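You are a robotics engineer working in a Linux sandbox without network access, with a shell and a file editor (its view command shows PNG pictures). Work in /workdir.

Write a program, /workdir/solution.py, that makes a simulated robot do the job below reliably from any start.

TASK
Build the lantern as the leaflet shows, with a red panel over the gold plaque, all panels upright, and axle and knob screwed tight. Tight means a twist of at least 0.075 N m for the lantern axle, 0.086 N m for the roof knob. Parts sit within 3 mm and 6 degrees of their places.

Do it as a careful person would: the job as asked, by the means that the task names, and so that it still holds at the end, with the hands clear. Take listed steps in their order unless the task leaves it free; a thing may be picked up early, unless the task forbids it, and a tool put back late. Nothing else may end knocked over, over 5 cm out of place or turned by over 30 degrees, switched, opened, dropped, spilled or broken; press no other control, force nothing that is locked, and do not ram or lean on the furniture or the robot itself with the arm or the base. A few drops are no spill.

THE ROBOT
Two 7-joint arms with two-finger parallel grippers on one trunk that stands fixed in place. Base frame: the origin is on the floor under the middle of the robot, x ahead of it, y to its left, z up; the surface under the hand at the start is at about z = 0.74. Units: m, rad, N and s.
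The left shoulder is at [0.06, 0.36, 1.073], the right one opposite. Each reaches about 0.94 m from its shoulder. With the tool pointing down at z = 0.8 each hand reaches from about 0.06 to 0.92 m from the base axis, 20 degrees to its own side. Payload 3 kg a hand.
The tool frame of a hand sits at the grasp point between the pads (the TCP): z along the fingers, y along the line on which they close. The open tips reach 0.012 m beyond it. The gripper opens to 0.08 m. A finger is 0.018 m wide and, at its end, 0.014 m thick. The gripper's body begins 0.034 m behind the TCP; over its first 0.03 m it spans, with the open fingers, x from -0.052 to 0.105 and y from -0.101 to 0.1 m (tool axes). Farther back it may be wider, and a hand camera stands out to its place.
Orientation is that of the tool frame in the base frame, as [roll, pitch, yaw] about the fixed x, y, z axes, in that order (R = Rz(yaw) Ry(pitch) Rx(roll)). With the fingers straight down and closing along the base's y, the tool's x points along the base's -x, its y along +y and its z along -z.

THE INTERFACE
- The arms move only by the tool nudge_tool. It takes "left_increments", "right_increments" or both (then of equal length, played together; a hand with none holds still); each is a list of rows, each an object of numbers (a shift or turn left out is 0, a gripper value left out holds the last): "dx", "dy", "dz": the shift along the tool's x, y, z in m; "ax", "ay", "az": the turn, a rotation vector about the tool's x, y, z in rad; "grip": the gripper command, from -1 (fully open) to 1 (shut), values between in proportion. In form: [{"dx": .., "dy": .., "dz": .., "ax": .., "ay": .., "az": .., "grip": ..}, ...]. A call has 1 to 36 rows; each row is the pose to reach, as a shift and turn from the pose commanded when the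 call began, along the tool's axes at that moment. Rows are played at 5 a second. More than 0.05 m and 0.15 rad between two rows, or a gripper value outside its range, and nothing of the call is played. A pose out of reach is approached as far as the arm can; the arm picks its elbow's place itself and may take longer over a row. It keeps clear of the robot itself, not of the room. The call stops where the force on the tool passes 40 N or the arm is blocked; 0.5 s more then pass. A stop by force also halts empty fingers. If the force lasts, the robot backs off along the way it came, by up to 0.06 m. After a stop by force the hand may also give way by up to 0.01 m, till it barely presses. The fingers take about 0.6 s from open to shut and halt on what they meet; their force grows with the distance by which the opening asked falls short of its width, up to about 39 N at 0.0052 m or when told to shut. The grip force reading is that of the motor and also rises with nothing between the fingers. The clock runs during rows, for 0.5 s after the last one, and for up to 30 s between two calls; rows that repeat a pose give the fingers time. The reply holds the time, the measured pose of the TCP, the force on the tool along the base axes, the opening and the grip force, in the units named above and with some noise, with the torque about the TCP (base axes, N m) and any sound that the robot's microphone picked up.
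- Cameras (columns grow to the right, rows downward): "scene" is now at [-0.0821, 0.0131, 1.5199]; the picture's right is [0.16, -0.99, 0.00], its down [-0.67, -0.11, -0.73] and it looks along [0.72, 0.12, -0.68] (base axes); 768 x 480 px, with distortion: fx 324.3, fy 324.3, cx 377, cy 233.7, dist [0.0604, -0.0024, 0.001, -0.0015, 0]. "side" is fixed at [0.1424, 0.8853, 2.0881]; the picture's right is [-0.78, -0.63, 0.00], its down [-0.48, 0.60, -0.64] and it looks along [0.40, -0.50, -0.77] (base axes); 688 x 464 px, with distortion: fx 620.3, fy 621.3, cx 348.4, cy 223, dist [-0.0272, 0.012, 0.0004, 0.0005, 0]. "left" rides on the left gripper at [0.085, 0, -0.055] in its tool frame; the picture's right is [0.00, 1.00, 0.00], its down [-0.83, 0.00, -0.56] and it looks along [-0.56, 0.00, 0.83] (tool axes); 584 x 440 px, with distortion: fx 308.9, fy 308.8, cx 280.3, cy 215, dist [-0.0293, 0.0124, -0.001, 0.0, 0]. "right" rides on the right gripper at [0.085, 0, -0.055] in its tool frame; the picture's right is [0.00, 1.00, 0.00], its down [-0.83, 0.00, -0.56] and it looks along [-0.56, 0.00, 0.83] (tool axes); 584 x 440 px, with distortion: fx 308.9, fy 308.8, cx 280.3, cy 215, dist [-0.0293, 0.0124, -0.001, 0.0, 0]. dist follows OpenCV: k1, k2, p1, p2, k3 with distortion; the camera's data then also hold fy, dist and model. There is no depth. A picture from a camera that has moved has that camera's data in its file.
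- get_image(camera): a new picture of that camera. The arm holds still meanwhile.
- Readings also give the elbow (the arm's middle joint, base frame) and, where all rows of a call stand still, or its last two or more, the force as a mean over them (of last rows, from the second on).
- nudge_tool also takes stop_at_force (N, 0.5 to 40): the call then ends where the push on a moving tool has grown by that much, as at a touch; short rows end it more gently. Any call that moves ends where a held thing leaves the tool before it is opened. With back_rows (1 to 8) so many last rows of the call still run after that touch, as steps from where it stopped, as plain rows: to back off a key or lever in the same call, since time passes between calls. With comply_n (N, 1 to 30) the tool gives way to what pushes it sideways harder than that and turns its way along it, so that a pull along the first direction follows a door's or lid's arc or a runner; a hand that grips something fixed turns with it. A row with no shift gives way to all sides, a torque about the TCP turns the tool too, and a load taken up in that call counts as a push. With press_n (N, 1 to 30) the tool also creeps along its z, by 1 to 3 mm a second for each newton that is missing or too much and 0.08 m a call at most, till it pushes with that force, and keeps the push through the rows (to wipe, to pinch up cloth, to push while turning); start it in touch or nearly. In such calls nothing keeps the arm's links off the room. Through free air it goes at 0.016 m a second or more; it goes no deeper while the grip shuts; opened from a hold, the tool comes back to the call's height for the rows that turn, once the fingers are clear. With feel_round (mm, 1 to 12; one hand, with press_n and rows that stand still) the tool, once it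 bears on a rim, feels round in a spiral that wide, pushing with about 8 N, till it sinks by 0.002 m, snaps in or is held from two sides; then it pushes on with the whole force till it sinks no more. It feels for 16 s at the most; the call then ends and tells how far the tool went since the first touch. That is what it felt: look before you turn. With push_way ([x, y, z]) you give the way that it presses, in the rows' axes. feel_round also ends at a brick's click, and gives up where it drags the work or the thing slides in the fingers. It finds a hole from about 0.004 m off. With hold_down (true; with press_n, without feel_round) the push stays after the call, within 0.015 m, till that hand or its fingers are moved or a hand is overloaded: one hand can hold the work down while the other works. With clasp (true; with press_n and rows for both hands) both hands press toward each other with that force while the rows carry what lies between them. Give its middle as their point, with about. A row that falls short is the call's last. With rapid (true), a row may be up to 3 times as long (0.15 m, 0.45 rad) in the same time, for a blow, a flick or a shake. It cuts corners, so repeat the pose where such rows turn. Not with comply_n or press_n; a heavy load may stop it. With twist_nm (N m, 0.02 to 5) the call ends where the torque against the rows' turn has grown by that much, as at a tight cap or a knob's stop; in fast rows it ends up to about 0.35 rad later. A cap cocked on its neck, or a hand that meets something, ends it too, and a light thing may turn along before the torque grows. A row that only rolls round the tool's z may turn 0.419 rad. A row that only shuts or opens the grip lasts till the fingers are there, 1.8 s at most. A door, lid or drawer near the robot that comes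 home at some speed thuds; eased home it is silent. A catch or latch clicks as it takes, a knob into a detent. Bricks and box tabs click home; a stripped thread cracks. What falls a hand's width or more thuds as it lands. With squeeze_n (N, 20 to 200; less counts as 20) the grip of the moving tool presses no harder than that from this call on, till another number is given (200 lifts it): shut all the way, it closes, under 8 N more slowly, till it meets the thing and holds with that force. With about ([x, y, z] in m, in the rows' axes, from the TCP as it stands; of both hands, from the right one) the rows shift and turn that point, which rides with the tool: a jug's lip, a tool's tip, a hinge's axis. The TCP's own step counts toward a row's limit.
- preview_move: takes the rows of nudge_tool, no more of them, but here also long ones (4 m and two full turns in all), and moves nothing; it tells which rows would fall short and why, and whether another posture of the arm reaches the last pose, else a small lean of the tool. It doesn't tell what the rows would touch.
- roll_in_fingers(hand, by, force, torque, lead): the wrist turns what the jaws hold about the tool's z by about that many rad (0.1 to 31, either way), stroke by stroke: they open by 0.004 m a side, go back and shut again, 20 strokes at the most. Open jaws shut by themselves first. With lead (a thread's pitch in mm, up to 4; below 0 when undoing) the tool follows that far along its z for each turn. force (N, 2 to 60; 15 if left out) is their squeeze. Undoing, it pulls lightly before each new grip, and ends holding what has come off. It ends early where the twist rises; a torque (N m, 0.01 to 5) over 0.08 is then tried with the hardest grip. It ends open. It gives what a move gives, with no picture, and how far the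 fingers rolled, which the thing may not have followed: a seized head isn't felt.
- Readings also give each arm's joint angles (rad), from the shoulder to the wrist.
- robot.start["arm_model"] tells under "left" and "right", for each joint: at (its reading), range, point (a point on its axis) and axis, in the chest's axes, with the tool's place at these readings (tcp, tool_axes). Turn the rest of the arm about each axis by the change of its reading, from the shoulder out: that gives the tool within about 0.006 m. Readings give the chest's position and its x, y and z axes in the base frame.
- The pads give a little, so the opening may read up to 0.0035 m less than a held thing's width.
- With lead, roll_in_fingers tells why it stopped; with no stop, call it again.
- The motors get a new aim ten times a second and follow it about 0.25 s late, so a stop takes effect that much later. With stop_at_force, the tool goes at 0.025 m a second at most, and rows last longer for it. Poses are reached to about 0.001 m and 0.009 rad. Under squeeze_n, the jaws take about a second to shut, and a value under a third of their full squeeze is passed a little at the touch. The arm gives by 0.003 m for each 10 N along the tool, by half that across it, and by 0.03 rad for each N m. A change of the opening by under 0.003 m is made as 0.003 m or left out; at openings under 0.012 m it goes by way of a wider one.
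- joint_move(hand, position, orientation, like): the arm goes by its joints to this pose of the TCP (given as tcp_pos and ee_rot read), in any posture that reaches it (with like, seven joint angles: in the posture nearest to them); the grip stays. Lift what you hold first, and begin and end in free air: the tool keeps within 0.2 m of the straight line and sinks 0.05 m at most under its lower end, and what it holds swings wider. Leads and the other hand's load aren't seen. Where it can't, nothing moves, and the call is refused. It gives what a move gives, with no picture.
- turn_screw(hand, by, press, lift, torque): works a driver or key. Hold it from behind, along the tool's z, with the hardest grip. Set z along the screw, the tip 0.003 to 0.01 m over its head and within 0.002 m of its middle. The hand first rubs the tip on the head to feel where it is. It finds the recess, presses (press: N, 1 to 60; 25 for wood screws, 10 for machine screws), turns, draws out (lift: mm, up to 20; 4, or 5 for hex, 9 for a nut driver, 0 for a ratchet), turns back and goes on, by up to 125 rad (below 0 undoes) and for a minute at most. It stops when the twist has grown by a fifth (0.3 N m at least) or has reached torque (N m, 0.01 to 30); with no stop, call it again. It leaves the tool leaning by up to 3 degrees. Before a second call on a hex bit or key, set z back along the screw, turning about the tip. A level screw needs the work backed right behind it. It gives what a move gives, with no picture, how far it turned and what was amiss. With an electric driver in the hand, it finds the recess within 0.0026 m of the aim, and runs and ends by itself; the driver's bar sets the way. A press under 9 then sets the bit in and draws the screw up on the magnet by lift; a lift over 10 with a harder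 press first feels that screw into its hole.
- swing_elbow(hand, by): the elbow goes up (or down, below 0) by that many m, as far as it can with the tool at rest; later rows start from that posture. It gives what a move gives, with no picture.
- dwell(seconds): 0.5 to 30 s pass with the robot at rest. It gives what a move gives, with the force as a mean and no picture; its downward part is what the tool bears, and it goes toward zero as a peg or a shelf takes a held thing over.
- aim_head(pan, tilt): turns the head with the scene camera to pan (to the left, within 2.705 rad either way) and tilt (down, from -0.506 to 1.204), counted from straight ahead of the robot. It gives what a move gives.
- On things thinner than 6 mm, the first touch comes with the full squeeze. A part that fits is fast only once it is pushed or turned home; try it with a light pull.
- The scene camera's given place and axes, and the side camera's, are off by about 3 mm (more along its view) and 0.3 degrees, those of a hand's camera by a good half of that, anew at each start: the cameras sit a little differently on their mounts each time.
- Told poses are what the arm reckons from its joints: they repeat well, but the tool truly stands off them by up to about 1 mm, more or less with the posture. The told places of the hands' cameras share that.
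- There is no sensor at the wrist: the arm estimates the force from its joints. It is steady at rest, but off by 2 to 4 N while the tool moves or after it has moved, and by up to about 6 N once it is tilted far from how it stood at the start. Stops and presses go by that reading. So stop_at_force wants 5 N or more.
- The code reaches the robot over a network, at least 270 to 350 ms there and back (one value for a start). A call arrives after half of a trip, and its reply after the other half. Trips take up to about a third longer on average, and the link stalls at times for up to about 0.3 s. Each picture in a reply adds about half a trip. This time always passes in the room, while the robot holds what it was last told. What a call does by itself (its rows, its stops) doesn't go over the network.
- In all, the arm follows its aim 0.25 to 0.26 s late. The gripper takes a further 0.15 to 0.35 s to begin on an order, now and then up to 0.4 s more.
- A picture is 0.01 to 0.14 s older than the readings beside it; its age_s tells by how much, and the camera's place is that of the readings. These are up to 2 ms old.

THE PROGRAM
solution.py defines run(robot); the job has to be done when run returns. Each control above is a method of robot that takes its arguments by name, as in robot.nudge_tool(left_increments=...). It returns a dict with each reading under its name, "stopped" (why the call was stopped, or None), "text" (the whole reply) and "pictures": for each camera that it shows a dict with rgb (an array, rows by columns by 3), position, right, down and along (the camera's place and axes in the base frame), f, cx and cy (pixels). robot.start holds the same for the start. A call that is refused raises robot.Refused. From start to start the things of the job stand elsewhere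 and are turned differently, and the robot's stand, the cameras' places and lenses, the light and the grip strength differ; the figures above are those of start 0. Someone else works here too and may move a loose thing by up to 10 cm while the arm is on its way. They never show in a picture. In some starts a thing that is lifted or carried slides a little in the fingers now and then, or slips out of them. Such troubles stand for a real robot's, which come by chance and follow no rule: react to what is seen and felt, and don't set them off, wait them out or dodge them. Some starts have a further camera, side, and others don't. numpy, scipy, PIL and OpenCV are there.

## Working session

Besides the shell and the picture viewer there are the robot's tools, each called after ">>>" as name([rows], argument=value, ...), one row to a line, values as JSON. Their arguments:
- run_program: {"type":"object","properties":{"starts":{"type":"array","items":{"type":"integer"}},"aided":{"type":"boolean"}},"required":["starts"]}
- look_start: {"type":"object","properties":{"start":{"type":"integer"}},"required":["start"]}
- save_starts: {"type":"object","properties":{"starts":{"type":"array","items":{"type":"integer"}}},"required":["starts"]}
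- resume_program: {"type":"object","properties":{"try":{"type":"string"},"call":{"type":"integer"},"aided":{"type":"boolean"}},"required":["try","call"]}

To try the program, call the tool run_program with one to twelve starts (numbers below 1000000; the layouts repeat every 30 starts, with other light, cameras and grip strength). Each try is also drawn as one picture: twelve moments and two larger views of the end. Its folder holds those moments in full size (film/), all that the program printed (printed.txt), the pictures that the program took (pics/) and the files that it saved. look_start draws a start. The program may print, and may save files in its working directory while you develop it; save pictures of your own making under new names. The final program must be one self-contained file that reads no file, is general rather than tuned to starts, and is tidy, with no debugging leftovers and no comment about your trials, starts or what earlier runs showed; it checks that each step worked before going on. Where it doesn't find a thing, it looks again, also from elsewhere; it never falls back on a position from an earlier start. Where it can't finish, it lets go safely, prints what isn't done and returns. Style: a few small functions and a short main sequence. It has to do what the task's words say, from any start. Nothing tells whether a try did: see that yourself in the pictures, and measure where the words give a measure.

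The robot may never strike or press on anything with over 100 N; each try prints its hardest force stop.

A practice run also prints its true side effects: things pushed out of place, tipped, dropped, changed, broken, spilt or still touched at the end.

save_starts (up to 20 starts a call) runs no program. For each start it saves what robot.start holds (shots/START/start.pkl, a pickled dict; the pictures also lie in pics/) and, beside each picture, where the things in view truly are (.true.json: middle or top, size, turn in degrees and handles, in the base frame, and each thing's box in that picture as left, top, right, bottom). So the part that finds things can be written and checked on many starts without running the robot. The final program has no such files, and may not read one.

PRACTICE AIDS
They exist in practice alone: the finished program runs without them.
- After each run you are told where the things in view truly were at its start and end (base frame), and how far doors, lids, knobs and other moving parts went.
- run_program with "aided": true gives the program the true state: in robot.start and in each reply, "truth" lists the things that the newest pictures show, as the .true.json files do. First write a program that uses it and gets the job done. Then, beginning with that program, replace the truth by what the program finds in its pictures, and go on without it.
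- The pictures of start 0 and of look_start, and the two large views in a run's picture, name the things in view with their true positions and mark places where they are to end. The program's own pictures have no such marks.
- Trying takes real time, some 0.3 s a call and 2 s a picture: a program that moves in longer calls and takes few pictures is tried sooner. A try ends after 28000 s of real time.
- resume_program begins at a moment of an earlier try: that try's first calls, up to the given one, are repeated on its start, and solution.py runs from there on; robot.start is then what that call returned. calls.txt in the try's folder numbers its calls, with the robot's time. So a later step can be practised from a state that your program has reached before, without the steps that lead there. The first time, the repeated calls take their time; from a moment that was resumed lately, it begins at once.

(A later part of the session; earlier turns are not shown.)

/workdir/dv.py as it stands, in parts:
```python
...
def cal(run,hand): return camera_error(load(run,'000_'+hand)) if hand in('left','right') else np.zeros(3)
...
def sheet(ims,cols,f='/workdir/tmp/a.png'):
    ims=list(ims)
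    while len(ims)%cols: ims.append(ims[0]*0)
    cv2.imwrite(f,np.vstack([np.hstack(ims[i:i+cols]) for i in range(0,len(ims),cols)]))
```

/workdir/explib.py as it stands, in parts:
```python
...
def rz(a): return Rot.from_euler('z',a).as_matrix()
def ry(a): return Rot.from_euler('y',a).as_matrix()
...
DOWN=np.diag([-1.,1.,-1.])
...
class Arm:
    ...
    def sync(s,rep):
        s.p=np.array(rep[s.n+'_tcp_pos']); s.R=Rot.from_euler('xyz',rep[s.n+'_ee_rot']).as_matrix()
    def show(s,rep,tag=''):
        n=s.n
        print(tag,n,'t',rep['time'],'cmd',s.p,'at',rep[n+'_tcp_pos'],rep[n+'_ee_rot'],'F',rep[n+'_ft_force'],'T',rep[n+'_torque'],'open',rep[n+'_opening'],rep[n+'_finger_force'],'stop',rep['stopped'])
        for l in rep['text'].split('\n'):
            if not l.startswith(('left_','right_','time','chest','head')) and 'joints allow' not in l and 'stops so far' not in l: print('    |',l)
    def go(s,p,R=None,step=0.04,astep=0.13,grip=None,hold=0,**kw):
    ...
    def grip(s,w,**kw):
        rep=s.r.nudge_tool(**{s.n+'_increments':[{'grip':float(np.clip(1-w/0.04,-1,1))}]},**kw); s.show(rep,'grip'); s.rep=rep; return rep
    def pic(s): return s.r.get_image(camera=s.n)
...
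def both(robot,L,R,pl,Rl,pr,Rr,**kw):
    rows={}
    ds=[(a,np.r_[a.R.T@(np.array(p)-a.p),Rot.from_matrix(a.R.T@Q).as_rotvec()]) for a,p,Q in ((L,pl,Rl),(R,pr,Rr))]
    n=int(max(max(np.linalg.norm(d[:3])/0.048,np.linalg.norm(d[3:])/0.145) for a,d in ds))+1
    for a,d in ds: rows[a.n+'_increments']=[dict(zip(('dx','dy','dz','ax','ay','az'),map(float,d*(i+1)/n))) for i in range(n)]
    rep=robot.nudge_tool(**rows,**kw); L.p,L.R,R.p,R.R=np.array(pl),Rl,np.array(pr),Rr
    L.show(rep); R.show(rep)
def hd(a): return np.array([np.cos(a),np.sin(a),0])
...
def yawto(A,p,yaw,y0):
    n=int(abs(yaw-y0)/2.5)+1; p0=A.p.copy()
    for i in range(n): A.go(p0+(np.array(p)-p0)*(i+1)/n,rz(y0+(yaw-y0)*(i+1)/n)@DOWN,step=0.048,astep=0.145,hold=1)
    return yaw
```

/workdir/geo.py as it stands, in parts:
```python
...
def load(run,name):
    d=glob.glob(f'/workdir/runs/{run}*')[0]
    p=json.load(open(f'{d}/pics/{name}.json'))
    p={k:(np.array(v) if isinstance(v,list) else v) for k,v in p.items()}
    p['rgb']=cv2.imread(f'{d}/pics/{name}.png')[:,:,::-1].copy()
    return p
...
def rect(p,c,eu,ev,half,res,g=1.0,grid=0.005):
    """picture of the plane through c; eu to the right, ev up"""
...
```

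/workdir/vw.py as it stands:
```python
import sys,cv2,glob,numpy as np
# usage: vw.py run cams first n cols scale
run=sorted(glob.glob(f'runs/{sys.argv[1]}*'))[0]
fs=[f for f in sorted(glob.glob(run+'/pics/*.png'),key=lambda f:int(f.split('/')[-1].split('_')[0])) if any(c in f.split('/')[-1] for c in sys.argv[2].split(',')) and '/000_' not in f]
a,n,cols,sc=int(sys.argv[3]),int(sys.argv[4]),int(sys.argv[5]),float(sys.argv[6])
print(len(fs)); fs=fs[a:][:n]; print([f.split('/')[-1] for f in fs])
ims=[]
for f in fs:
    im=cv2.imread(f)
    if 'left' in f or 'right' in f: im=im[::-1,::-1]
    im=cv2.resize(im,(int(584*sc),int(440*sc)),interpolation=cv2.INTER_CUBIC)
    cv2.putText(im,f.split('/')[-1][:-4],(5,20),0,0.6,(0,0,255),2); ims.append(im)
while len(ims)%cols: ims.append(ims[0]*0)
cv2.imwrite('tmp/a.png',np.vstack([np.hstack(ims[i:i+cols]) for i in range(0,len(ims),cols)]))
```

View /workdir/tmp/a.png

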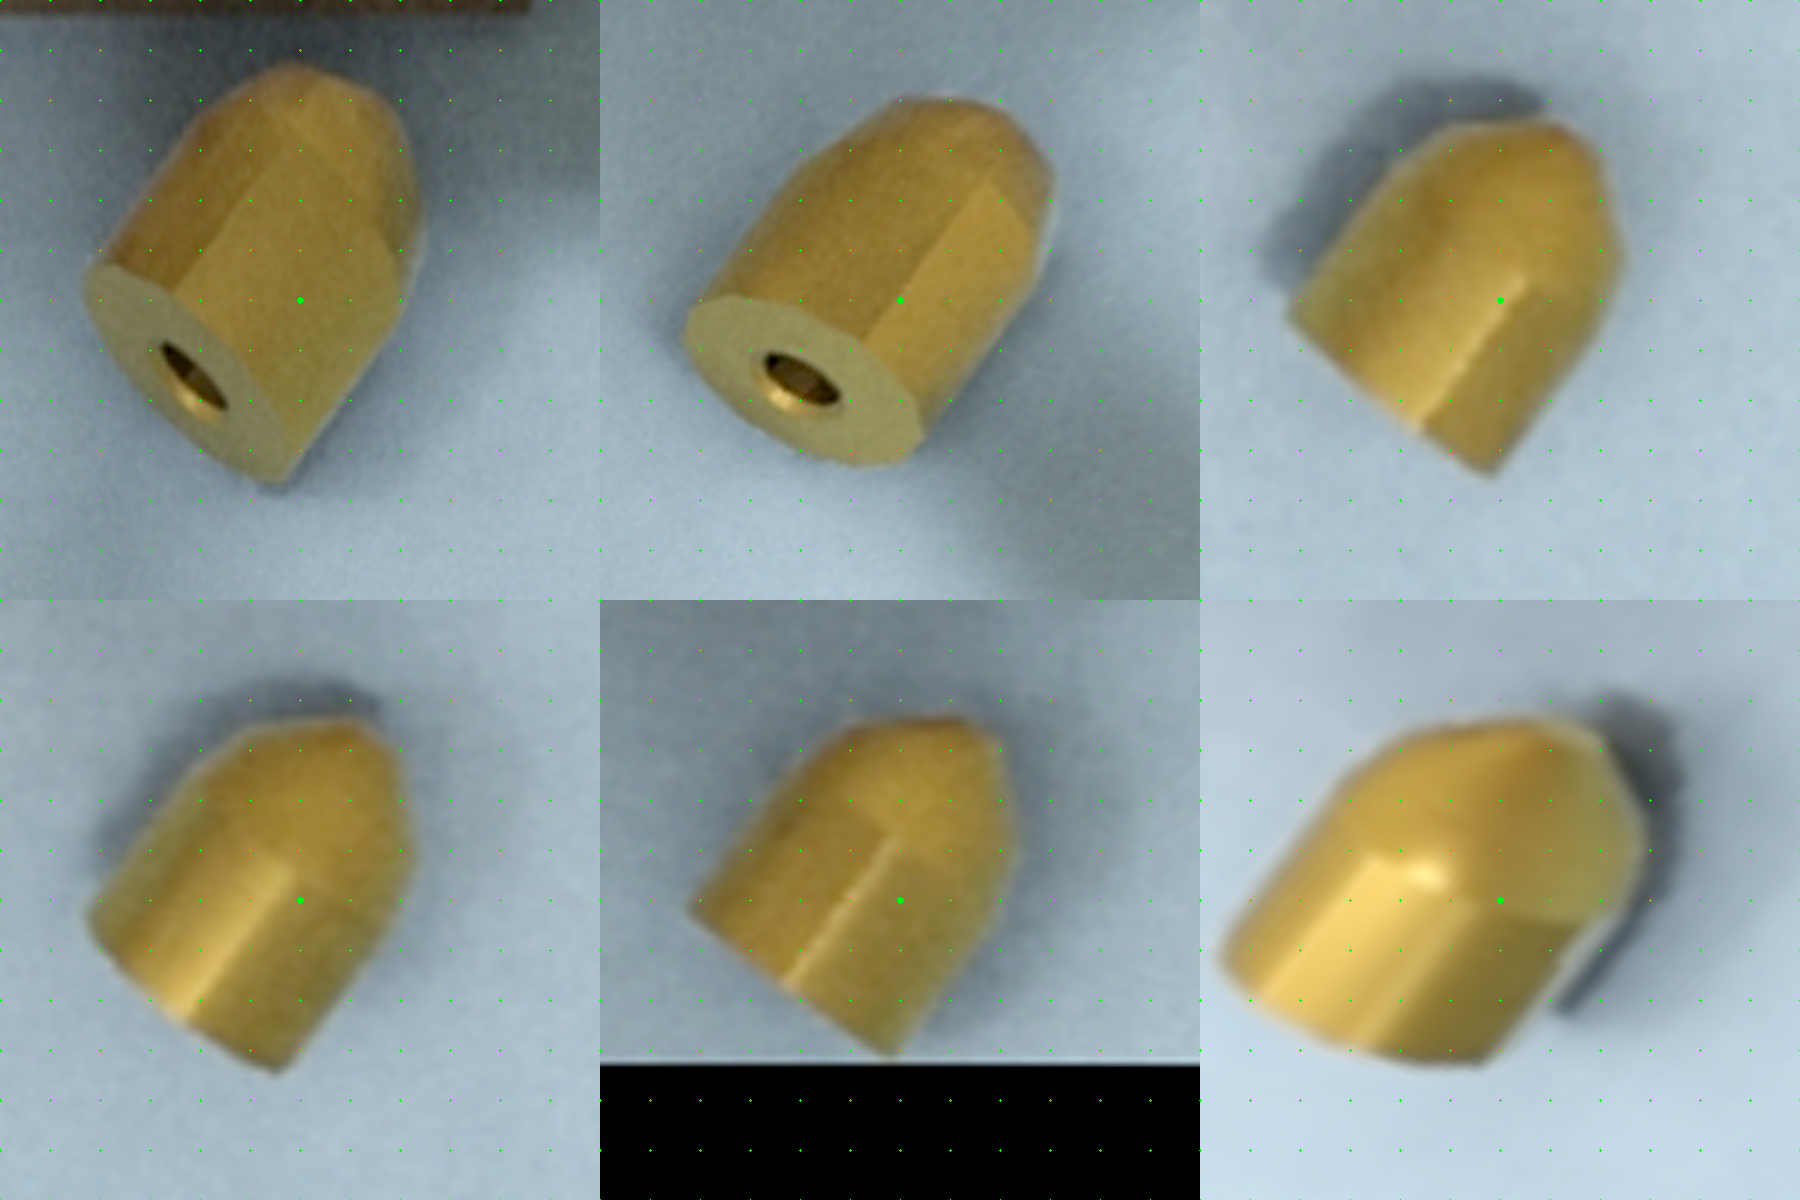

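```bash
cd /workdir && cat > e.py <<'EOF'
B=np.array([0.6295,0.0248,0]); BY=-0.157
def run(robot):
    L=Arm(robot,'left'); R=Arm(robot,'right')
    both(robot,L,R,[0.79,0.328,0.9],DOWN,[0.55,-0.4,1.05],rz(0.3)@DOWN)
    L.grip(0.06); L.pic()
    L.go([0.809,0.328,0.789],hold=2); L.sync(L.rep); L.go([0.809,0.328,0.789],DOWN,hold=1); L.grip(0,squeeze_n=200); L.pic()
    L.go([0.79,0.328,0.9]); L.go([0.72,0.3,1.02]); Q=rz(np.radians(-33))@DOWN
    L.go(B+[0,0,1.01],Q,hold=2); L.sync(L.rep); L.go(B+[0,0,1.01],Q,hold=2); L.pic(); robot.get_image(camera='scene')
    L.go(B+[0,0,0.91],step=0.005,stop_at_force=7); L.pic()
    L.grip(0.06); L.pic(); L.go(B+[0,0,1.03]); L.pic()
    u=-0.59; k=np.array([0.492,0.2,0.754])+0.012*hd(u)
    y=yawto(L,k+[0,0,0.28],u,-0.58); L.go(k+[0,0,0.1]); L.pic(); L.go(k,hold=1); L.grip(0,squeeze_n=20); L.pic()
    L.go(k+[0,0,0.06]); S=np.array([0.56,0.58,0.754])
    y=yawto(L,S+[0,0,0.06],np.pi-1.8,y); L.go(S+[0,0,-0.005],step=0.005,stop_at_force=6); L.grip(0.05); L.pic()
    L.go(S+[0,0,0.1]); 
    u=y; Q=rz(y-np.pi)@ry(-np.radians(27))@DOWN
    yawto(L,S+[0,0,0.1],y-np.pi,y); L.go(S+[0,0,0.06],Q); L.pic(); L.go(S+[0,0,0.003],hold=1); L.grip(0,squeeze_n=20); L.pic()
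    L.go(S+[0,0,0.06]); Q=rz(y-np.pi)@ry(np.radians(48))@DOWN
    L.go(S+[0,0,0.04],Q,hold=1); L.pic()
    L.go(S+[0,0,-0.005],step=0.005,stop_at_force=6); L.pic(); robot.get_image(camera='scene'); L.grip(0.05); L.pic()
    L.go(S+[0,0,0.1]); L.go(S+[0,0,0.1],DOWN); L.pic()
EOF
cat explib.py e.py > solution.py
```

```text
(no output)
```

>>> resume_program(try="017_start4", call=343, aided=true)

```text
start 4: the program ran to its end; ended at 650 s after 49 calls; force stops 0; side effects: none; picture: runs/018_start4/film.png
truly, at the start (base frame, m): lantern base middle [0.632, 0.022, 0.759], turned 0.0 degrees; ring lamp middle [0.775, -0.132, 0.75], turned -168.0 degrees; carp drum middle [0.731, -0.318, 0.775], turned 178.0 degrees; grooved post middle [0.562, 0.405, 0.817], turned 0.0 degrees; grooved post middle [0.562, 0.33, 0.817], turned 0.0 degrees; grooved post middle [0.562, 0.255, 0.817], turned 0.0 degrees; grooved post middle [0.628, 0.405, 0.817], turned 0.0 degrees; grooved post middle [0.628, 0.33, 0.817], turned 0.0 degrees; grooved post middle [0.628, 0.255, 0.817], turned 0.0 degrees; red silk panel middle [0.499, -0.233, 0.809], turned -87.0 degrees; yellow silk panel middle [0.504, -0.343, 0.809], turned -87.0 degrees; red silk panel middle [0.55, -0.23, 0.809], turned -87.0 degrees; yellow silk panel middle [0.556, -0.34, 0.809], turned -87.0 degrees; red silk panel middle [0.602, -0.228, 0.809], turned -87.0 degrees; yellow silk panel middle [0.603, -0.338, 0.809], turned -87.0 degrees; lantern roof middle [0.809, 0.328, 0.767], turned 24.0 degrees
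truly, at the end (base frame, m): lantern base middle [0.629, 0.02, 0.759], turned -9.0 degrees; ring lamp middle [0.63, 0.024, 0.774], turned -164.0 degrees; carp drum middle [0.629, 0.024, 0.839], turned 178.0 degrees; grooved post middle [0.683, 0.091, 0.819], turned 51.0 degrees; grooved post middle [0.576, -0.042, 0.819], turned -9.0 degrees; grooved post middle [0.66, -0.054, 0.819], turned -68.0 degrees; grooved post middle [0.599, 0.104, 0.819], turned -9.0 degrees; grooved post middle [0.546, 0.038, 0.819], turned -69.0 degrees; grooved post middle [0.713, 0.012, 0.819], turned -9.0 degrees; red silk panel middle [0.617, -0.049, 0.825], turned 172.0 degrees; yellow silk panel middle [0.642, 0.097, 0.825], turned 171.0 degrees; red silk panel middle [0.698, 0.052, 0.825], turned -69.0 degrees; yellow silk panel middle [0.56, -0.001, 0.825], turned -69.0 degrees; red silk panel middle [0.573, 0.071, 0.825], turned -129.0 degrees; yellow silk panel middle [0.686, -0.022, 0.825], turned -129.0 degrees; lantern roof middle [0.631, 0.024, 0.95], turned -10.0 degrees
 14 (left hand): the force on the tool changed by as much as was asked; the commanded pose now lies on the row's line, as far along as the tool got
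grip left t 617.5 cmd [0.56   0.58   0.7532] at [0.561, 0.5794, 0.7532] [-3.14, 0.002, -1.805] F [1.0, 0.6, 2.6] T [-0.3, 0.21, 0.08] open 0.0504 0.0 stop None
 left t 619.4 cmd [0.56  0.58  0.854] at [0.5611, 0.5796, 0.8544] [-3.14, 0.004, -1.806] F [1.9, 0.6, -0.5] T [-0.14, 0.19, 0.0] open 0.0504 0.0 stop None
 left t 622.7 cmd [0.56  0.58  0.854] at [0.5608, 0.5799, 0.8544] [3.138, 0.0, 2.909] F [-0.2, 0.2, 0.2] T [-0.13, 0.08, 0.17] open 0.0504 0.0 stop None
 left t 625.9 cmd [0.56  0.58  0.854] at [0.5606, 0.5798, 0.8544] [-3.14, 0.007, 1.341] F [0.4, 0.1, 0.5] T [-0.12, 0.03, 0.15] open 0.0504 0.0 stop None
 left t 627.7 cmd [0.56  0.58  0.814] at [0.561, 0.5798, 0.8139] [3.138, 0.47, 1.337] F [0.3, 0.6, 0.5] T [-0.15, 0.08, 0.14] open 0.0504 0.1 stop None
 left t 629.7 cmd [0.56  0.58  0.757] at [0.5608, 0.5801, 0.7571] [3.138, 0.47, 1.337] F [1.1, 0.1, -0.7] T [-0.26, 0.19, 0.18] open 0.0504 0.2 stop None
grip left t 632.1 cmd [0.56  0.58  0.757] at [0.561, 0.5799, 0.7566] [3.14, 0.47, 1.337] F [0.5, 0.0, -0.6] T [-0.25, 0.17, 0.18] open 0.0248 19.4 stop None
 left t 633.8 cmd [0.56  0.58  0.814] at [0.5613, 0.5798, 0.8142] [3.14, 0.471, 1.337] F [0.6, 0.0, 0.1] T [-0.16, 0.07, 0.06] open 0.0248 18.4 stop None
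 left t 637.2 cmd [0.56  0.58  0.794] at [0.5613, 0.58, 0.7941] [-3.141, -0.84, 1.341] F [0.5, -0.2, 0.2] T [-0.31, 0.04, -0.07] open 0.0248 19.4 stop None
 left t 640.5 cmd [0.56  0.58  0.749] at [0.5613, 0.5807, 0.7575] [-3.142, -0.838, 1.34] F [0.7, 0.9, 2.1] T [-0.41, 0.2, -0.02] open 0.0248 18.9 stop stopped in row 10 (left hand): the force on the tool changed by as much as was asked; the commanded pose now lies on the row's line, as far along as the tool got
    | stopped in row 10 (left hand): the force on the tool changed by as much as was asked; the commanded pose now lies on the row's line, as far along as the tool got
grip left t 643.0 cmd [0.56   0.58   0.7575] at [0.5614, 0.5795, 0.7579] [-3.142, -0.84, 1.341] F [1.6, 0.1, 1.6] T [-0.26, 0.27, 0.03] open 0.0497 0.0 stop None
 left t 644.9 cmd [0.56  0.58  0.854] at [0.5603, 0.5806, 0.8542] [-3.14, -0.838, 1.339] F [0.1, 1.0, -0.4] T [-0.21, 0.04, -0.09] open 0.0497 0.2 stop None
 left t 648.9 cmd [0.56  0.58  0.854] at [0.561, 0.5803, 0.8547] [3.142, 0.002, -3.136] F [-0.4, 0.5, -0.4] T [-0.23, -0.05, 0.19] open 0.0497 0.0 stop None
```

```bash
cd /workdir && sed -n 1,22p runs/018_start4/printed.txt | cut -c1-170; cat runs/018_start4/calls.txt | sed -n 344,400p | awk '{printf "%s:%s:%s ",$1,$2,substr($4,1,3)}'; python3 vw.py 018 left,scene 0 20 5 0.6
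```

```text
 left t 574.3 cmd [0.79  0.328 0.9  ] at [0.7902, 0.3296, 0.8991] [-3.14, -0.005, -3.136] F [-1.0, 0.7, -0.8] T [-0.27, -0.04, 0.16] open 0.0444 0.1 stop None
 right t 574.3 cmd [ 0.55 -0.4   1.05] at [0.5504, -0.4009, 1.0502] [-3.142, 0.0, -2.836] F [-1.6, 1.2, -0.1] T [-0.26, -0.07, 0.15] open 0.0248 0.1 stop None
grip left t 576.3 cmd [0.79  0.328 0.9  ] at [0.7899, 0.3309, 0.8998] [-3.14, 0.0, -3.138] F [0.5, 1.5, -1.7] T [-0.4, 0.09, 0.04] open 0.0595 0.1 stop None
 left t 578.6 cmd [0.809 0.328 0.789] at [0.8083, 0.3316, 0.7879] [3.141, -0.002, -3.138] F [-0.9, -1.0, 0.0] T [-0.1, -0.23, 0.02] open 0.0595 0.1 stop None
 left t 579.8 cmd [0.809 0.328 0.789] at [0.8086, 0.3273, 0.7895] [-3.14, 0.0, -3.138] F [0.4, 1.9, -0.4] T [-0.37, 0.0, -0.03] open 0.0595 0.1 stop None
grip left t 581.3 cmd [0.809 0.328 0.789] at [0.8087, 0.3275, 0.7895] [3.141, 0.0, -3.137] F [-0.5, 2.1, -0.3] T [-0.36, -0.04, 0.02] open 0.0276 38.8 stop None
 left t 583.2 cmd [0.79  0.328 0.9  ] at [0.7902, 0.3277, 0.8996] [-3.14, -0.002, -3.138] F [3.0, -0.9, -3.0] T [-0.08, 0.34, 0.1] open 0.0276 38.7 stop None
 left t 585.0 cmd [0.72 0.3  1.02] at [0.7201, 0.2996, 1.0201] [-3.14, -0.002, -3.137] F [-0.1, 0.0, -1.5] T [-0.16, -0.01, 0.01] open 0.0276 39.2 stop None
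 left t 588.0 cmd [0.6295 0.0248 1.01  ] at [0.6295, 0.0238, 1.0103] [3.14, -0.002, 2.567] F [2.2, 1.7, -1.6] T [-0.3, 0.22, 0.05] open 0.0276 38.5 stop None
 left t 589.5 cmd [0.6295 0.0248 1.01  ] at [0.6294, 0.0249, 1.0096] [3.14, -0.002, 2.567] F [0.5, -1.5, -1.4] T [0.0, 0.1, 0.04] open 0.0276 38.6 stop None
 left t 593.3 cmd [0.6295 0.0248 0.91  ] at [0.6298, 0.0245, 0.9718] [3.14, 0.0, 2.567] F [1.2, -0.1, 1.0] T [-0.01, 0.18, 0.18] open 0.0276 39.0 stop stopped in row 10 (
    | stopped in row 10 (left hand): the force on the tool changed by as much as was asked; the commanded pose now lies on the row's line, as far along as the tool got
grip left t 595.2 cmd [0.6295 0.0248 0.9718] at [0.6297, 0.0245, 0.9717] [3.14, 0.0, 2.567] F [1.2, -0.3, 1.1] T [-0.01, 0.18, 0.17] open 0.0595 0.1 stop None
 left t 597.0 cmd [0.6295 0.0248 1.03  ] at [0.6293, 0.0253, 1.0293] [3.14, 0.0, 2.567] F [2.5, 1.6, 0.5] T [-0.31, 0.28, 0.04] open 0.0595 0.1 stop None
 left t 599.7 cmd [0.502  0.1933 1.034 ] at [0.5021, 0.1938, 1.0339] [3.142, 0.004, 2.55] F [1.1, 1.2, 0.4] T [-0.34, 0.32, 0.12] open 0.0595 0.0 stop None
 left t 601.7 cmd [0.502  0.1933 0.854 ] at [0.502, 0.1929, 0.8536] [3.142, 0.004, 2.548] F [0.1, 2.3, 1.5] T [-0.35, -0.03, 0.17] open 0.0595 0.0 stop None
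 left t 603.8 cmd [0.502  0.1933 0.754 ] at [0.5019, 0.1937, 0.7534] [3.142, 0.004, 2.548] F [1.2, 0.2, 0.5] T [-0.29, 0.17, 0.05] open 0.0595 0.0 stop None
grip left t 606.5 cmd [0.502  0.1933 0.754 ] at [0.5019, 0.1938, 0.7535] [3.142, 0.004, 2.548] F [1.2, 0.4, 0.5] T [-0.3, 0.18, 0.03] open 0.0255 17.7 stop None
 left t 608.2 cmd [0.502  0.1933 0.814 ] at [0.5027, 0.1939, 0.8138] [3.142, 0.002, 2.548] F [1.1, 1.4, -0.6] T [-0.31, 0.3, 0.1] open 0.0255 17.6 stop None
 left t 612.1 cmd [0.56  0.58  0.814] at [0.5607, 0.5809, 0.8132] [-3.14, 0.004, -1.805] F [-0.7, 1.4, 0.6] T [-0.33, -0.08, 0.15] open 0.0255 17.6 stop None
 left t 615.9 cmd [0.56  0.58  0.749] at [0.5609, 0.5794, 0.7532] [-3.14, 0.002, -1.805] F [0.8, 0.7, 2.8] T [-0.3, 0.21, 0.07] open 0.0255 17.9 stop stopped in row 14 (l
    | stopped in row 14 (left hand): the force on the tool changed by as much as was asked; the commanded pose now lies on the row's line, as far along as the tool got
344:574.3:nud 345:576.3:nud 346:576.6:get 347:578.6:nud 348:579.8:nud 349:581.3:nud 350:581.6:get 351:583.2:nud 352:585.0:nud 353:588.0:nud 354:589.5:nud 355:589.8:get 356:590.3:get 357:593.3:nud 358:593.6:get 359:595.2:nud 360:595.6:get 361:597.0:nud 362:597.3:get 363:599.7:nud 364:601.7:nud 365:602.0:get 366:603.8:nud 367:606.5:nud 368:606.8:get 369:608.2:nud 370:612.1:nud 371:615.9:nud 372:617.5:nud 373:617.8:get 374:619.4:nud 375:622.7:nud 376:625.9:nud 377:627.7:nud 378:628.1:get 379:629.7:nud 380:632.1:nud 381:632.4:get 382:633.8:nud 383:637.2:nud 384:637.5:get 385:640.5:nud 386:640.9:get 387:641.4:get 388:643.0:nud 389:643.3:get 390:644.9:nud 391:648.9:nud 392:649.2:get 17
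['391_left.png', '395_left.png', '400_left.png', '401_scene.png', '403_left.png', '405_left.png', '407_left.png', '410_left.png', '413_left.png', '418_left.png', '424_left.png', '427_left.png', '430_left.png', '432_left.png', '433_scene.png', '435_left.png', '438_left.png']
```

View /workdir/tmp/a.png

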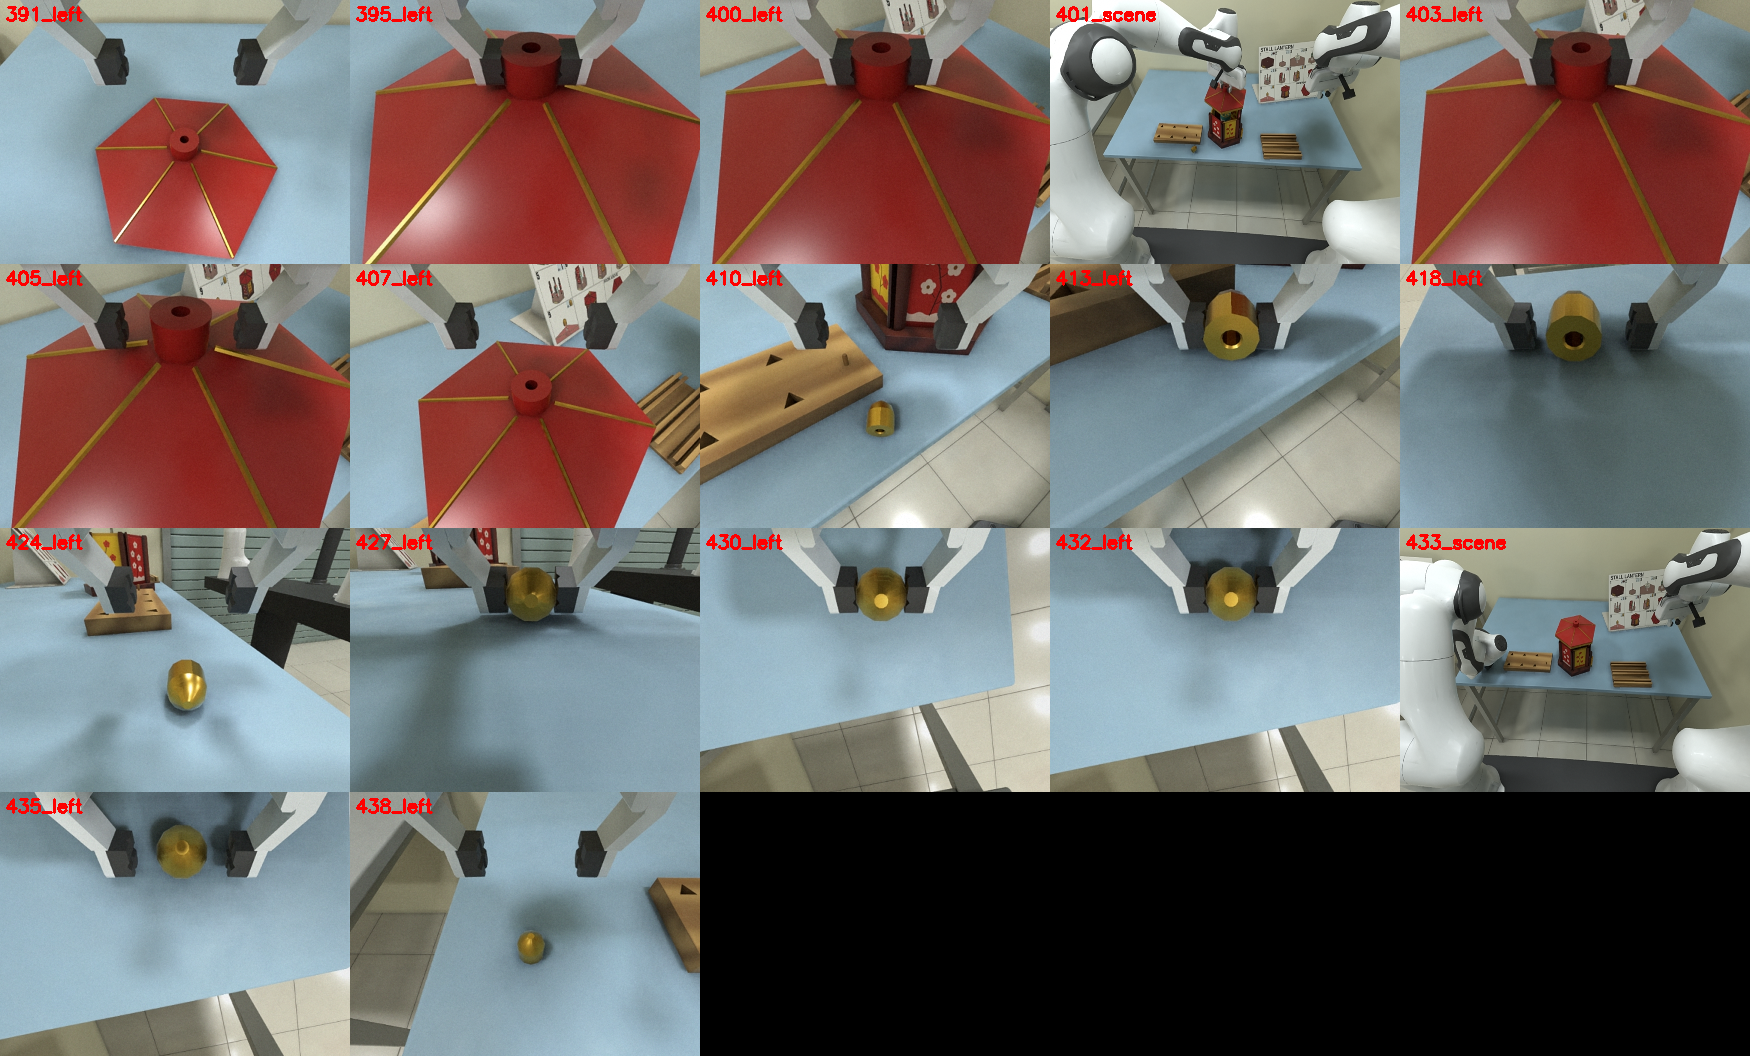

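```bash
cd /workdir && cat > tmp/t2.py <<'EOF'
exec(open('dv.py').read())
from geo import *
ims=[]
for r,n,c in [('018','435_left',[0.56,0.58,0.761]),('018','438_left',[0.56,0.58,0.761]),('018','438_left',[0.56,0.58,0.74]),('018','405_left',[0.63,0.024,0.978]),('018','407_left',[0.63,0.024,0.978]),('018','395_left',[0.809,0.328,0.795])]:
    p=load(r,n); h=n.split('_')[1]; p['position']=p['position']+np.array([p['right'],p['down'],p['along']]).T@cal('010',h)
    ims.append(rect(p,c,[0,-1,0],[1,0,0],0.025,0.0001,0.7))
sheet(ims,3)
EOF
python3 tmp/t2.py
```

```text
(no output)
```

View /workdir/tmp/a.png

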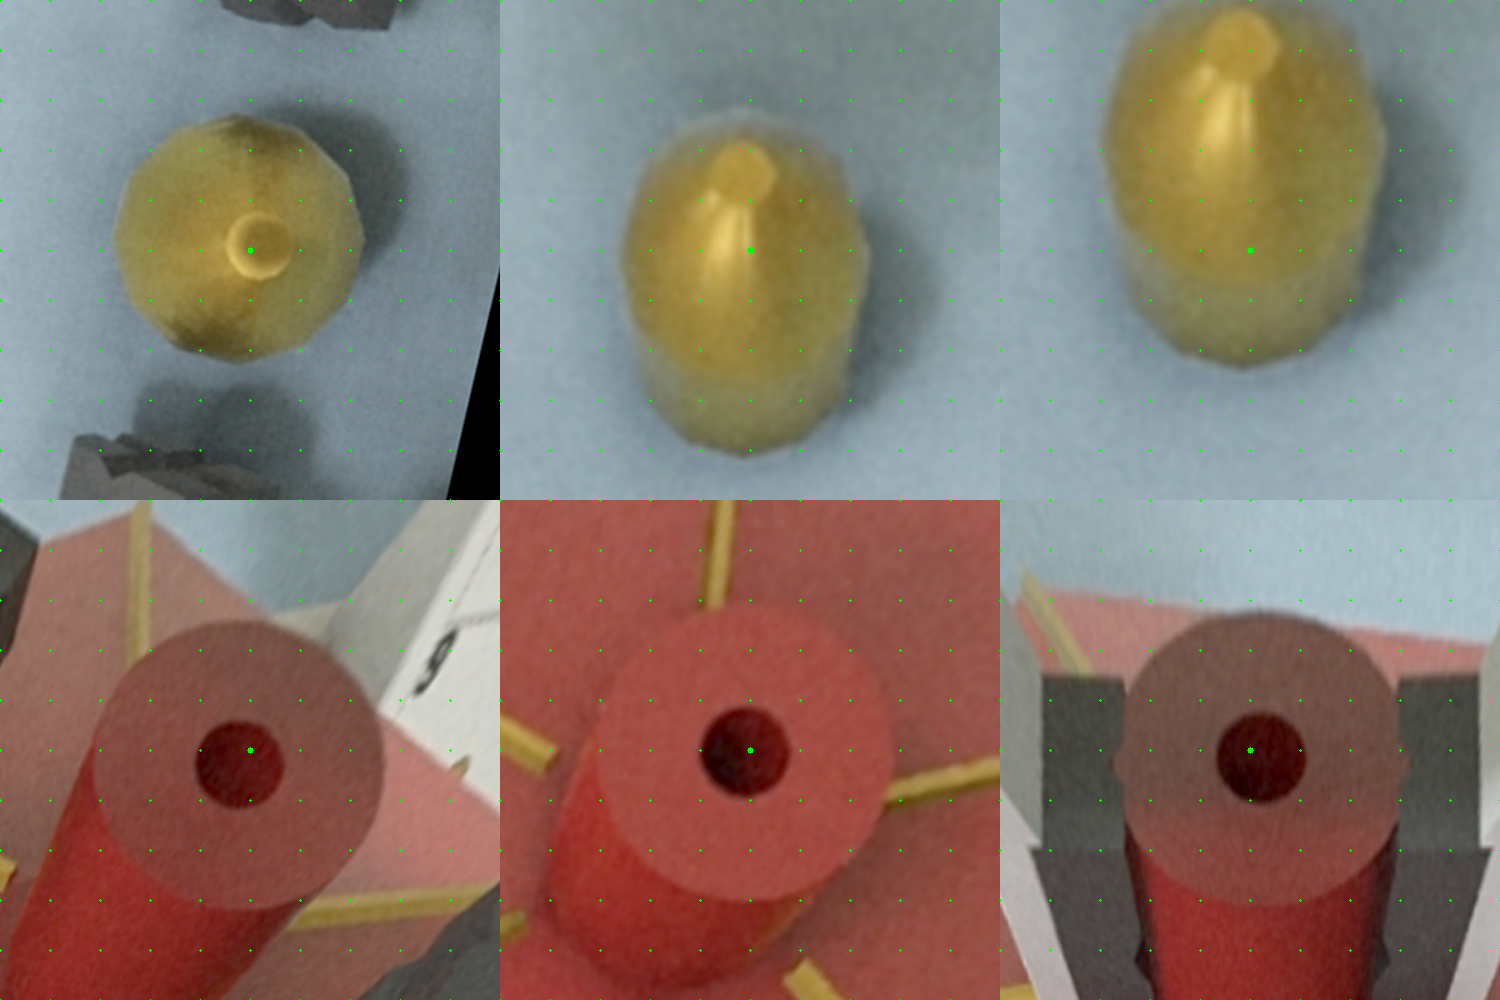

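```bash
cd /workdir && cat > e.py <<'EOF'
B=np.array([0.6295,0.0248,0]); BY=-0.157
def run(robot):
    L=Arm(robot,'left'); R=Arm(robot,'right')
    L.go([0.6,0.3,1.05]); Q=rz(np.radians(-33))@DOWN
    L.go(B+[0,0,1.03],Q,hold=2); L.sync(L.rep); L.go(B+[0,0,0.9718],Q,hold=2); L.grip(0,squeeze_n=200); L.pic()
    L.go(B+[0,0,0.98]); L.go(B+[0,0,0.91],step=0.005,stop_at_force=7)
    L.go(L.p,hold=2,press_n=10,feel_round=4); L.pic()
    L.go([*L.p[:2],0.91],step=0.005,stop_at_force=10); L.pic()
    L.grip(0.05); L.pic(); L.go(B+[0,0,1.03]); L.pic()
    S=np.array([0.5605,0.5808,0.756])
    L.go(S+[0,0,0.25],DOWN); L.go(S+[0,0,0.05],hold=2); L.sync(L.rep); L.go(S,DOWN,hold=2); L.pic(); L.grip(0,squeeze_n=200); L.pic()
    L.go(S+[0,0,0.25]); L.go(B+[0,0,0.98],hold=2); L.sync(L.rep); L.go(B+[0,0,0.975],DOWN,hold=2); L.pic()
    L.go(B+[0,0,0.94],step=0.004,stop_at_force=6); L.pic()
    rep=robot.roll_in_fingers(hand='left',by=31,lead=1.5,torque=0.15,force=60); L.show(rep); L.sync(rep); L.pic()
EOF
cat explib.py e.py > solution.py
```

```text
(no output)
```

>>> resume_program(try="018_start4", call=392, aided=true)

```text
start 4: the program crashed; ended at 740 s after 28 calls; force stops 0; side effects: none; picture: runs/019_start4/film.png
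truly, at the start (base frame, m): lantern base middle [0.632, 0.022, 0.759], turned 0.0 degrees; ring lamp middle [0.775, -0.132, 0.75], turned -168.0 degrees; carp drum middle [0.731, -0.318, 0.775], turned 178.0 degrees; grooved post middle [0.562, 0.405, 0.817], turned 0.0 degrees; grooved post middle [0.562, 0.33, 0.817], turned 0.0 degrees; grooved post middle [0.562, 0.255, 0.817], turned 0.0 degrees; grooved post middle [0.628, 0.405, 0.817], turned 0.0 degrees; grooved post middle [0.628, 0.33, 0.817], turned 0.0 degrees; grooved post middle [0.628, 0.255, 0.817], turned 0.0 degrees; red silk panel middle [0.499, -0.233, 0.809], turned -87.0 degrees; yellow silk panel middle [0.504, -0.343, 0.809], turned -87.0 degrees; red silk panel middle [0.55, -0.23, 0.809], turned -87.0 degrees; yellow silk panel middle [0.556, -0.34, 0.809], turned -87.0 degrees; red silk panel middle [0.602, -0.228, 0.809], turned -87.0 degrees; yellow silk panel middle [0.603, -0.338, 0.809], turned -87.0 degrees; lantern roof middle [0.809, 0.328, 0.767], turned 24.0 degrees
truly, at the end (base frame, m): lantern base middle [0.629, 0.021, 0.759], turned -9.0 degrees; carp drum middle [0.63, 0.025, 0.839], turned 178.0 degrees; grooved post middle [0.683, 0.091, 0.819], turned 51.0 degrees; grooved post middle [0.576, -0.042, 0.819], turned -9.0 degrees; grooved post middle [0.66, -0.054, 0.819], turned -68.0 degrees; grooved post middle [0.599, 0.104, 0.819], turned -9.0 degrees; grooved post middle [0.546, 0.038, 0.819], turned -69.0 degrees; grooved post middle [0.713, 0.013, 0.819], turned -9.0 degrees; red silk panel middle [0.618, -0.048, 0.825], turned 172.0 degrees; yellow silk panel middle [0.642, 0.097, 0.825], turned 171.0 degrees; red silk panel middle [0.698, 0.052,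 0.825], turned -69.0 degrees; yellow silk panel middle [0.56, -0.001, 0.825], turned -69.0 degrees; red silk panel middle [0.573, 0.072, 0.825], turned -129.0 degrees; yellow silk panel middle [0.686, -0.022, 0.825], turned -129.0 degrees; lantern roof middle [0.63, 0.025, 0.907], turned -10.0 degrees; lantern axle middle [0.63, 0.025, 0.857], turned -99.0 degrees
 [3.14, 0.007, 2.569] F [1.0, 0.4, 0.7] T [-0.32, 0.08, 0.06] open 0.0497 0.0 stop None
 left t 673.3 cmd [0.6295 0.0248 1.03  ] at [0.6296, 0.0248, 1.0292] [3.141, 0.007, 2.569] F [0.2, -0.3, 0.9] T [-0.08, 0.11, 0.02] open 0.0497 0.0 stop None
 left t 677.6 cmd [0.5605 0.5808 1.006 ] at [0.5591, 0.5812, 1.0055] [-3.138, 0.004, 3.138] F [2.4, -0.4, 0.5] T [-0.14, 0.31, 0.12] open 0.0497 0.1 stop None
 left t 679.9 cmd [0.5605 0.5808 0.806 ] at [0.56, 0.5811, 0.8057] [-3.14, 0.0, -3.138] F [0.5, -0.6, 0.4] T [-0.02, 0.05, 0.11] open 0.0497 0.0 stop None
 left t 681.5 cmd [0.5605 0.5808 0.756 ] at [0.5595, 0.5807, 0.7562] [-3.14, 0.0, 3.136] F [0.7, -0.3, 0.6] T [-0.14, 0.02, 0.17] open 0.0497 0.1 stop None
grip left t 684.0 cmd [0.5605 0.5808 0.756 ] at [0.5595, 0.5806, 0.756] [-3.14, 0.0, 3.136] F [0.4, -0.4, 0.7] T [-0.15, 0.0, 0.15] open 0.0245 39.3 stop None
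 left t 686.7 cmd [0.5605 0.5808 1.006 ] at [0.5603, 0.5802, 1.0054] [-3.14, -0.002, 3.136] F [1.7, -0.8, -1.8] T [-0.03, 0.17, 0.08] open 0.0245 38.8 stop None
 left t 690.9 cmd [0.6295 0.0248 0.98  ] at [0.628, 0.0239, 0.9794] [-3.14, 0.0, 3.136] F [0.9, 1.0, -0.5] T [-0.33, 0.17, 0.1] open 0.0245 39.1 stop None
 left t 692.4 cmd [0.6295 0.0248 0.975 ] at [0.6295, 0.0251, 0.9749] [-3.14, 0.0, -3.138] F [0.6, 0.5, 0.4] T [-0.26, 0.16, 0.06] open 0.0245 38.9 stop None
 left t 694.9 cmd [0.6295 0.0248 0.94  ] at [0.6295, 0.0245, 0.9644] [-3.138, 0.003, -3.138] F [-0.1, -0.7, 0.8] T [-0.13, 0.09, -0.01] open 0.0245 39.5 stop stopped in row 6 (left hand): the force on the tool changed by as much as was asked; the commanded pose now lies on the row's line, as far along as the tool got
    | stopped in row 6 (left hand): the force on the tool changed by as much as was asked; the commanded pose now lies on the row's line, as far along as the tool got
Traceback (most recent call last):
  File "solution.py", line 74, in run
    rep=robot.roll_in_fingers(hand='left',by=31,lead=1.5,torque=0.15,force=60); L.show(rep); L.sync(rep); L.pic()
Refused: the controller broke the call off; the robot may have moved
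```

```bash
cd /workdir && sed -n 1,16p runs/019_start4/printed.txt | cut -c1-330; cat runs/019_start4/calls.txt | sed -n 393,430p | awk '{printf "%s:%s:%s ",$1,$2,substr($4,1,3)}'; python3 vw.py 019 left,scene 0 20 5 0.6; ls runs/019_start4/film
```

```text
 left t 652.1 cmd [0.6  0.3  1.05] at [0.5989, 0.2997, 1.0502] [3.138, 0.0, -3.138] F [1.2, 1.6, -1.6] T [-0.31, 0.16, 0.06] open 0.0497 0.1 stop None
 left t 654.7 cmd [0.6295 0.0248 1.03  ] at [0.6272, 0.0242, 1.0306] [-3.139, 0.0, 2.559] F [1.7, -0.1, 0.3] T [-0.21, 0.07, 0.05] open 0.0497 0.0 stop None
 left t 656.4 cmd [0.6295 0.0248 0.9718] at [0.6293, 0.0249, 0.9713] [-3.14, -0.002, 2.567] F [0.7, 1.0, 1.5] T [-0.18, 0.16, 0.04] open 0.0497 0.1 stop None
grip left t 658.6 cmd [0.6295 0.0248 0.9718] at [0.6293, 0.025, 0.9715] [-3.14, -0.002, 2.567] F [0.7, 0.9, 1.4] T [-0.14, 0.15, 0.04] open 0.0276 38.8 stop None
 left t 660.1 cmd [0.6295 0.0248 0.98  ] at [0.6291, 0.0248, 0.9794] [-3.14, -0.002, 2.567] F [0.2, 2.2, -2.3] T [-0.37, 0.07, 0.1] open 0.0276 39.1 stop None
 left t 662.8 cmd [0.6295 0.0248 0.91  ] at [0.6294, 0.0251, 0.9453] [-3.14, -0.002, 2.567] F [0.5, 1.6, 0.5] T [-0.4, 0.15, 0.07] open 0.0276 38.6 stop stopped in row 9 (left hand): the force on the tool changed by as much as was asked; the commanded pose now lies on the row's line, as far along as the tool got
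    | stopped in row 9 (left hand): the force on the tool changed by as much as was asked; the commanded pose now lies on the row's line, as far along as the tool got
 left t 667.4 cmd [0.6295 0.0248 0.9453] at [0.6291, 0.0237, 0.9293] [3.14, 0.007, 2.567] F [-0.5, 0.6, 3.4] T [-0.42, -0.04, 0.07] open 0.0276 38.9 stop stopped in row 3 (left hand): it sank and bears again, or is held from two sides; the commanded pose is now the measured one
    | the left tool went since the first touch: [-0.0005, -0.0012, -0.0161]
    | stopped in row 3 (left hand): it sank and bears again, or is held from two sides; the commanded pose is now the measured one
 left t 669.3 cmd [0.6291 0.0237 0.91  ] at [0.6296, 0.0237, 0.9293] [3.14, 0.007, 2.569] F [0.8, 0.6, 0.7] T [-0.39, 0.03, 0.07] open 0.0276 39.3 stop stopped in row 3 (left hand): the force on the tool changed by as much as was asked; the commanded pose now lies on the row's line, as far along as the tool got
    | stopped in row 3 (left hand): the force on the tool changed by as much as was asked; the commanded pose now lies on the row's line, as far along as the tool got
grip left t 671.3 cmd [0.6291 0.0237 0.9293] at [0.6296, 0.0237, 0.9293] [3.14, 0.007, 2.569] F [1.0, 0.4, 0.7] T [-0.32, 0.08, 0.06] open 0.0497 0.0 stop None
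 left t 673.3 cmd [0.6295 0.0248 1.03  ] at [0.6296, 0.0248, 1.0292] [3.141, 0.007, 2.569] F [0.2, -0.3, 0.9] T [-0.08, 0.11, 0.02] open 0.0497 0.0 stop None
 left t 677.6 cmd [0.5605 0.5808 1.006 ] at [0.5591, 0.5812, 1.0055] [-3.138, 0.004, 3.138] F [2.4, -0.4, 0.5] T [-0.14, 0.31, 0.12] open 0.0497 0.1 stop None
 left t 679.9 cmd [0.5605 0.5808 0.806 ] at [0.56, 0.5811, 0.8057] [-3.14, 0.0, -3.138] F [0.5, -0.6, 0.4] T [-0.02, 0.05, 0.11] open 0.0497 0.0 stop None
393:652.1:nud 394:654.7:nud 395:656.4:nud 396:658.6:nud 397:658.9:get 398:660.1:nud 399:662.8:nud 400:667.4:nud 401:667.7:get 402:669.3:nud 403:669.7:get 404:671.3:nud 405:671.7:get 406:673.3:nud 407:673.6:get 408:677.6:nud 409:679.9:nud 410:681.5:nud 411:681.9:get 412:684.0:nud 413:684.3:get 414:686.7:nud 415:690.9:nud 416:692.4:nud 417:692.7:get 418:694.9:nud 419:695.2:get 10
['440_left.png', '445_left.png', '450_left.png', '452_left.png', '454_left.png', '456_left.png', '460_left.png', '462_left.png', '466_left.png', '468_left.png']
00_571s.png
01_571s.png
02_602s.png
03_602s.png
04_634s.png
05_634s.png
06_667s.png
07_667s.png
08_740s.png
09_740s.png
10_740s.png
11_740s.png
```

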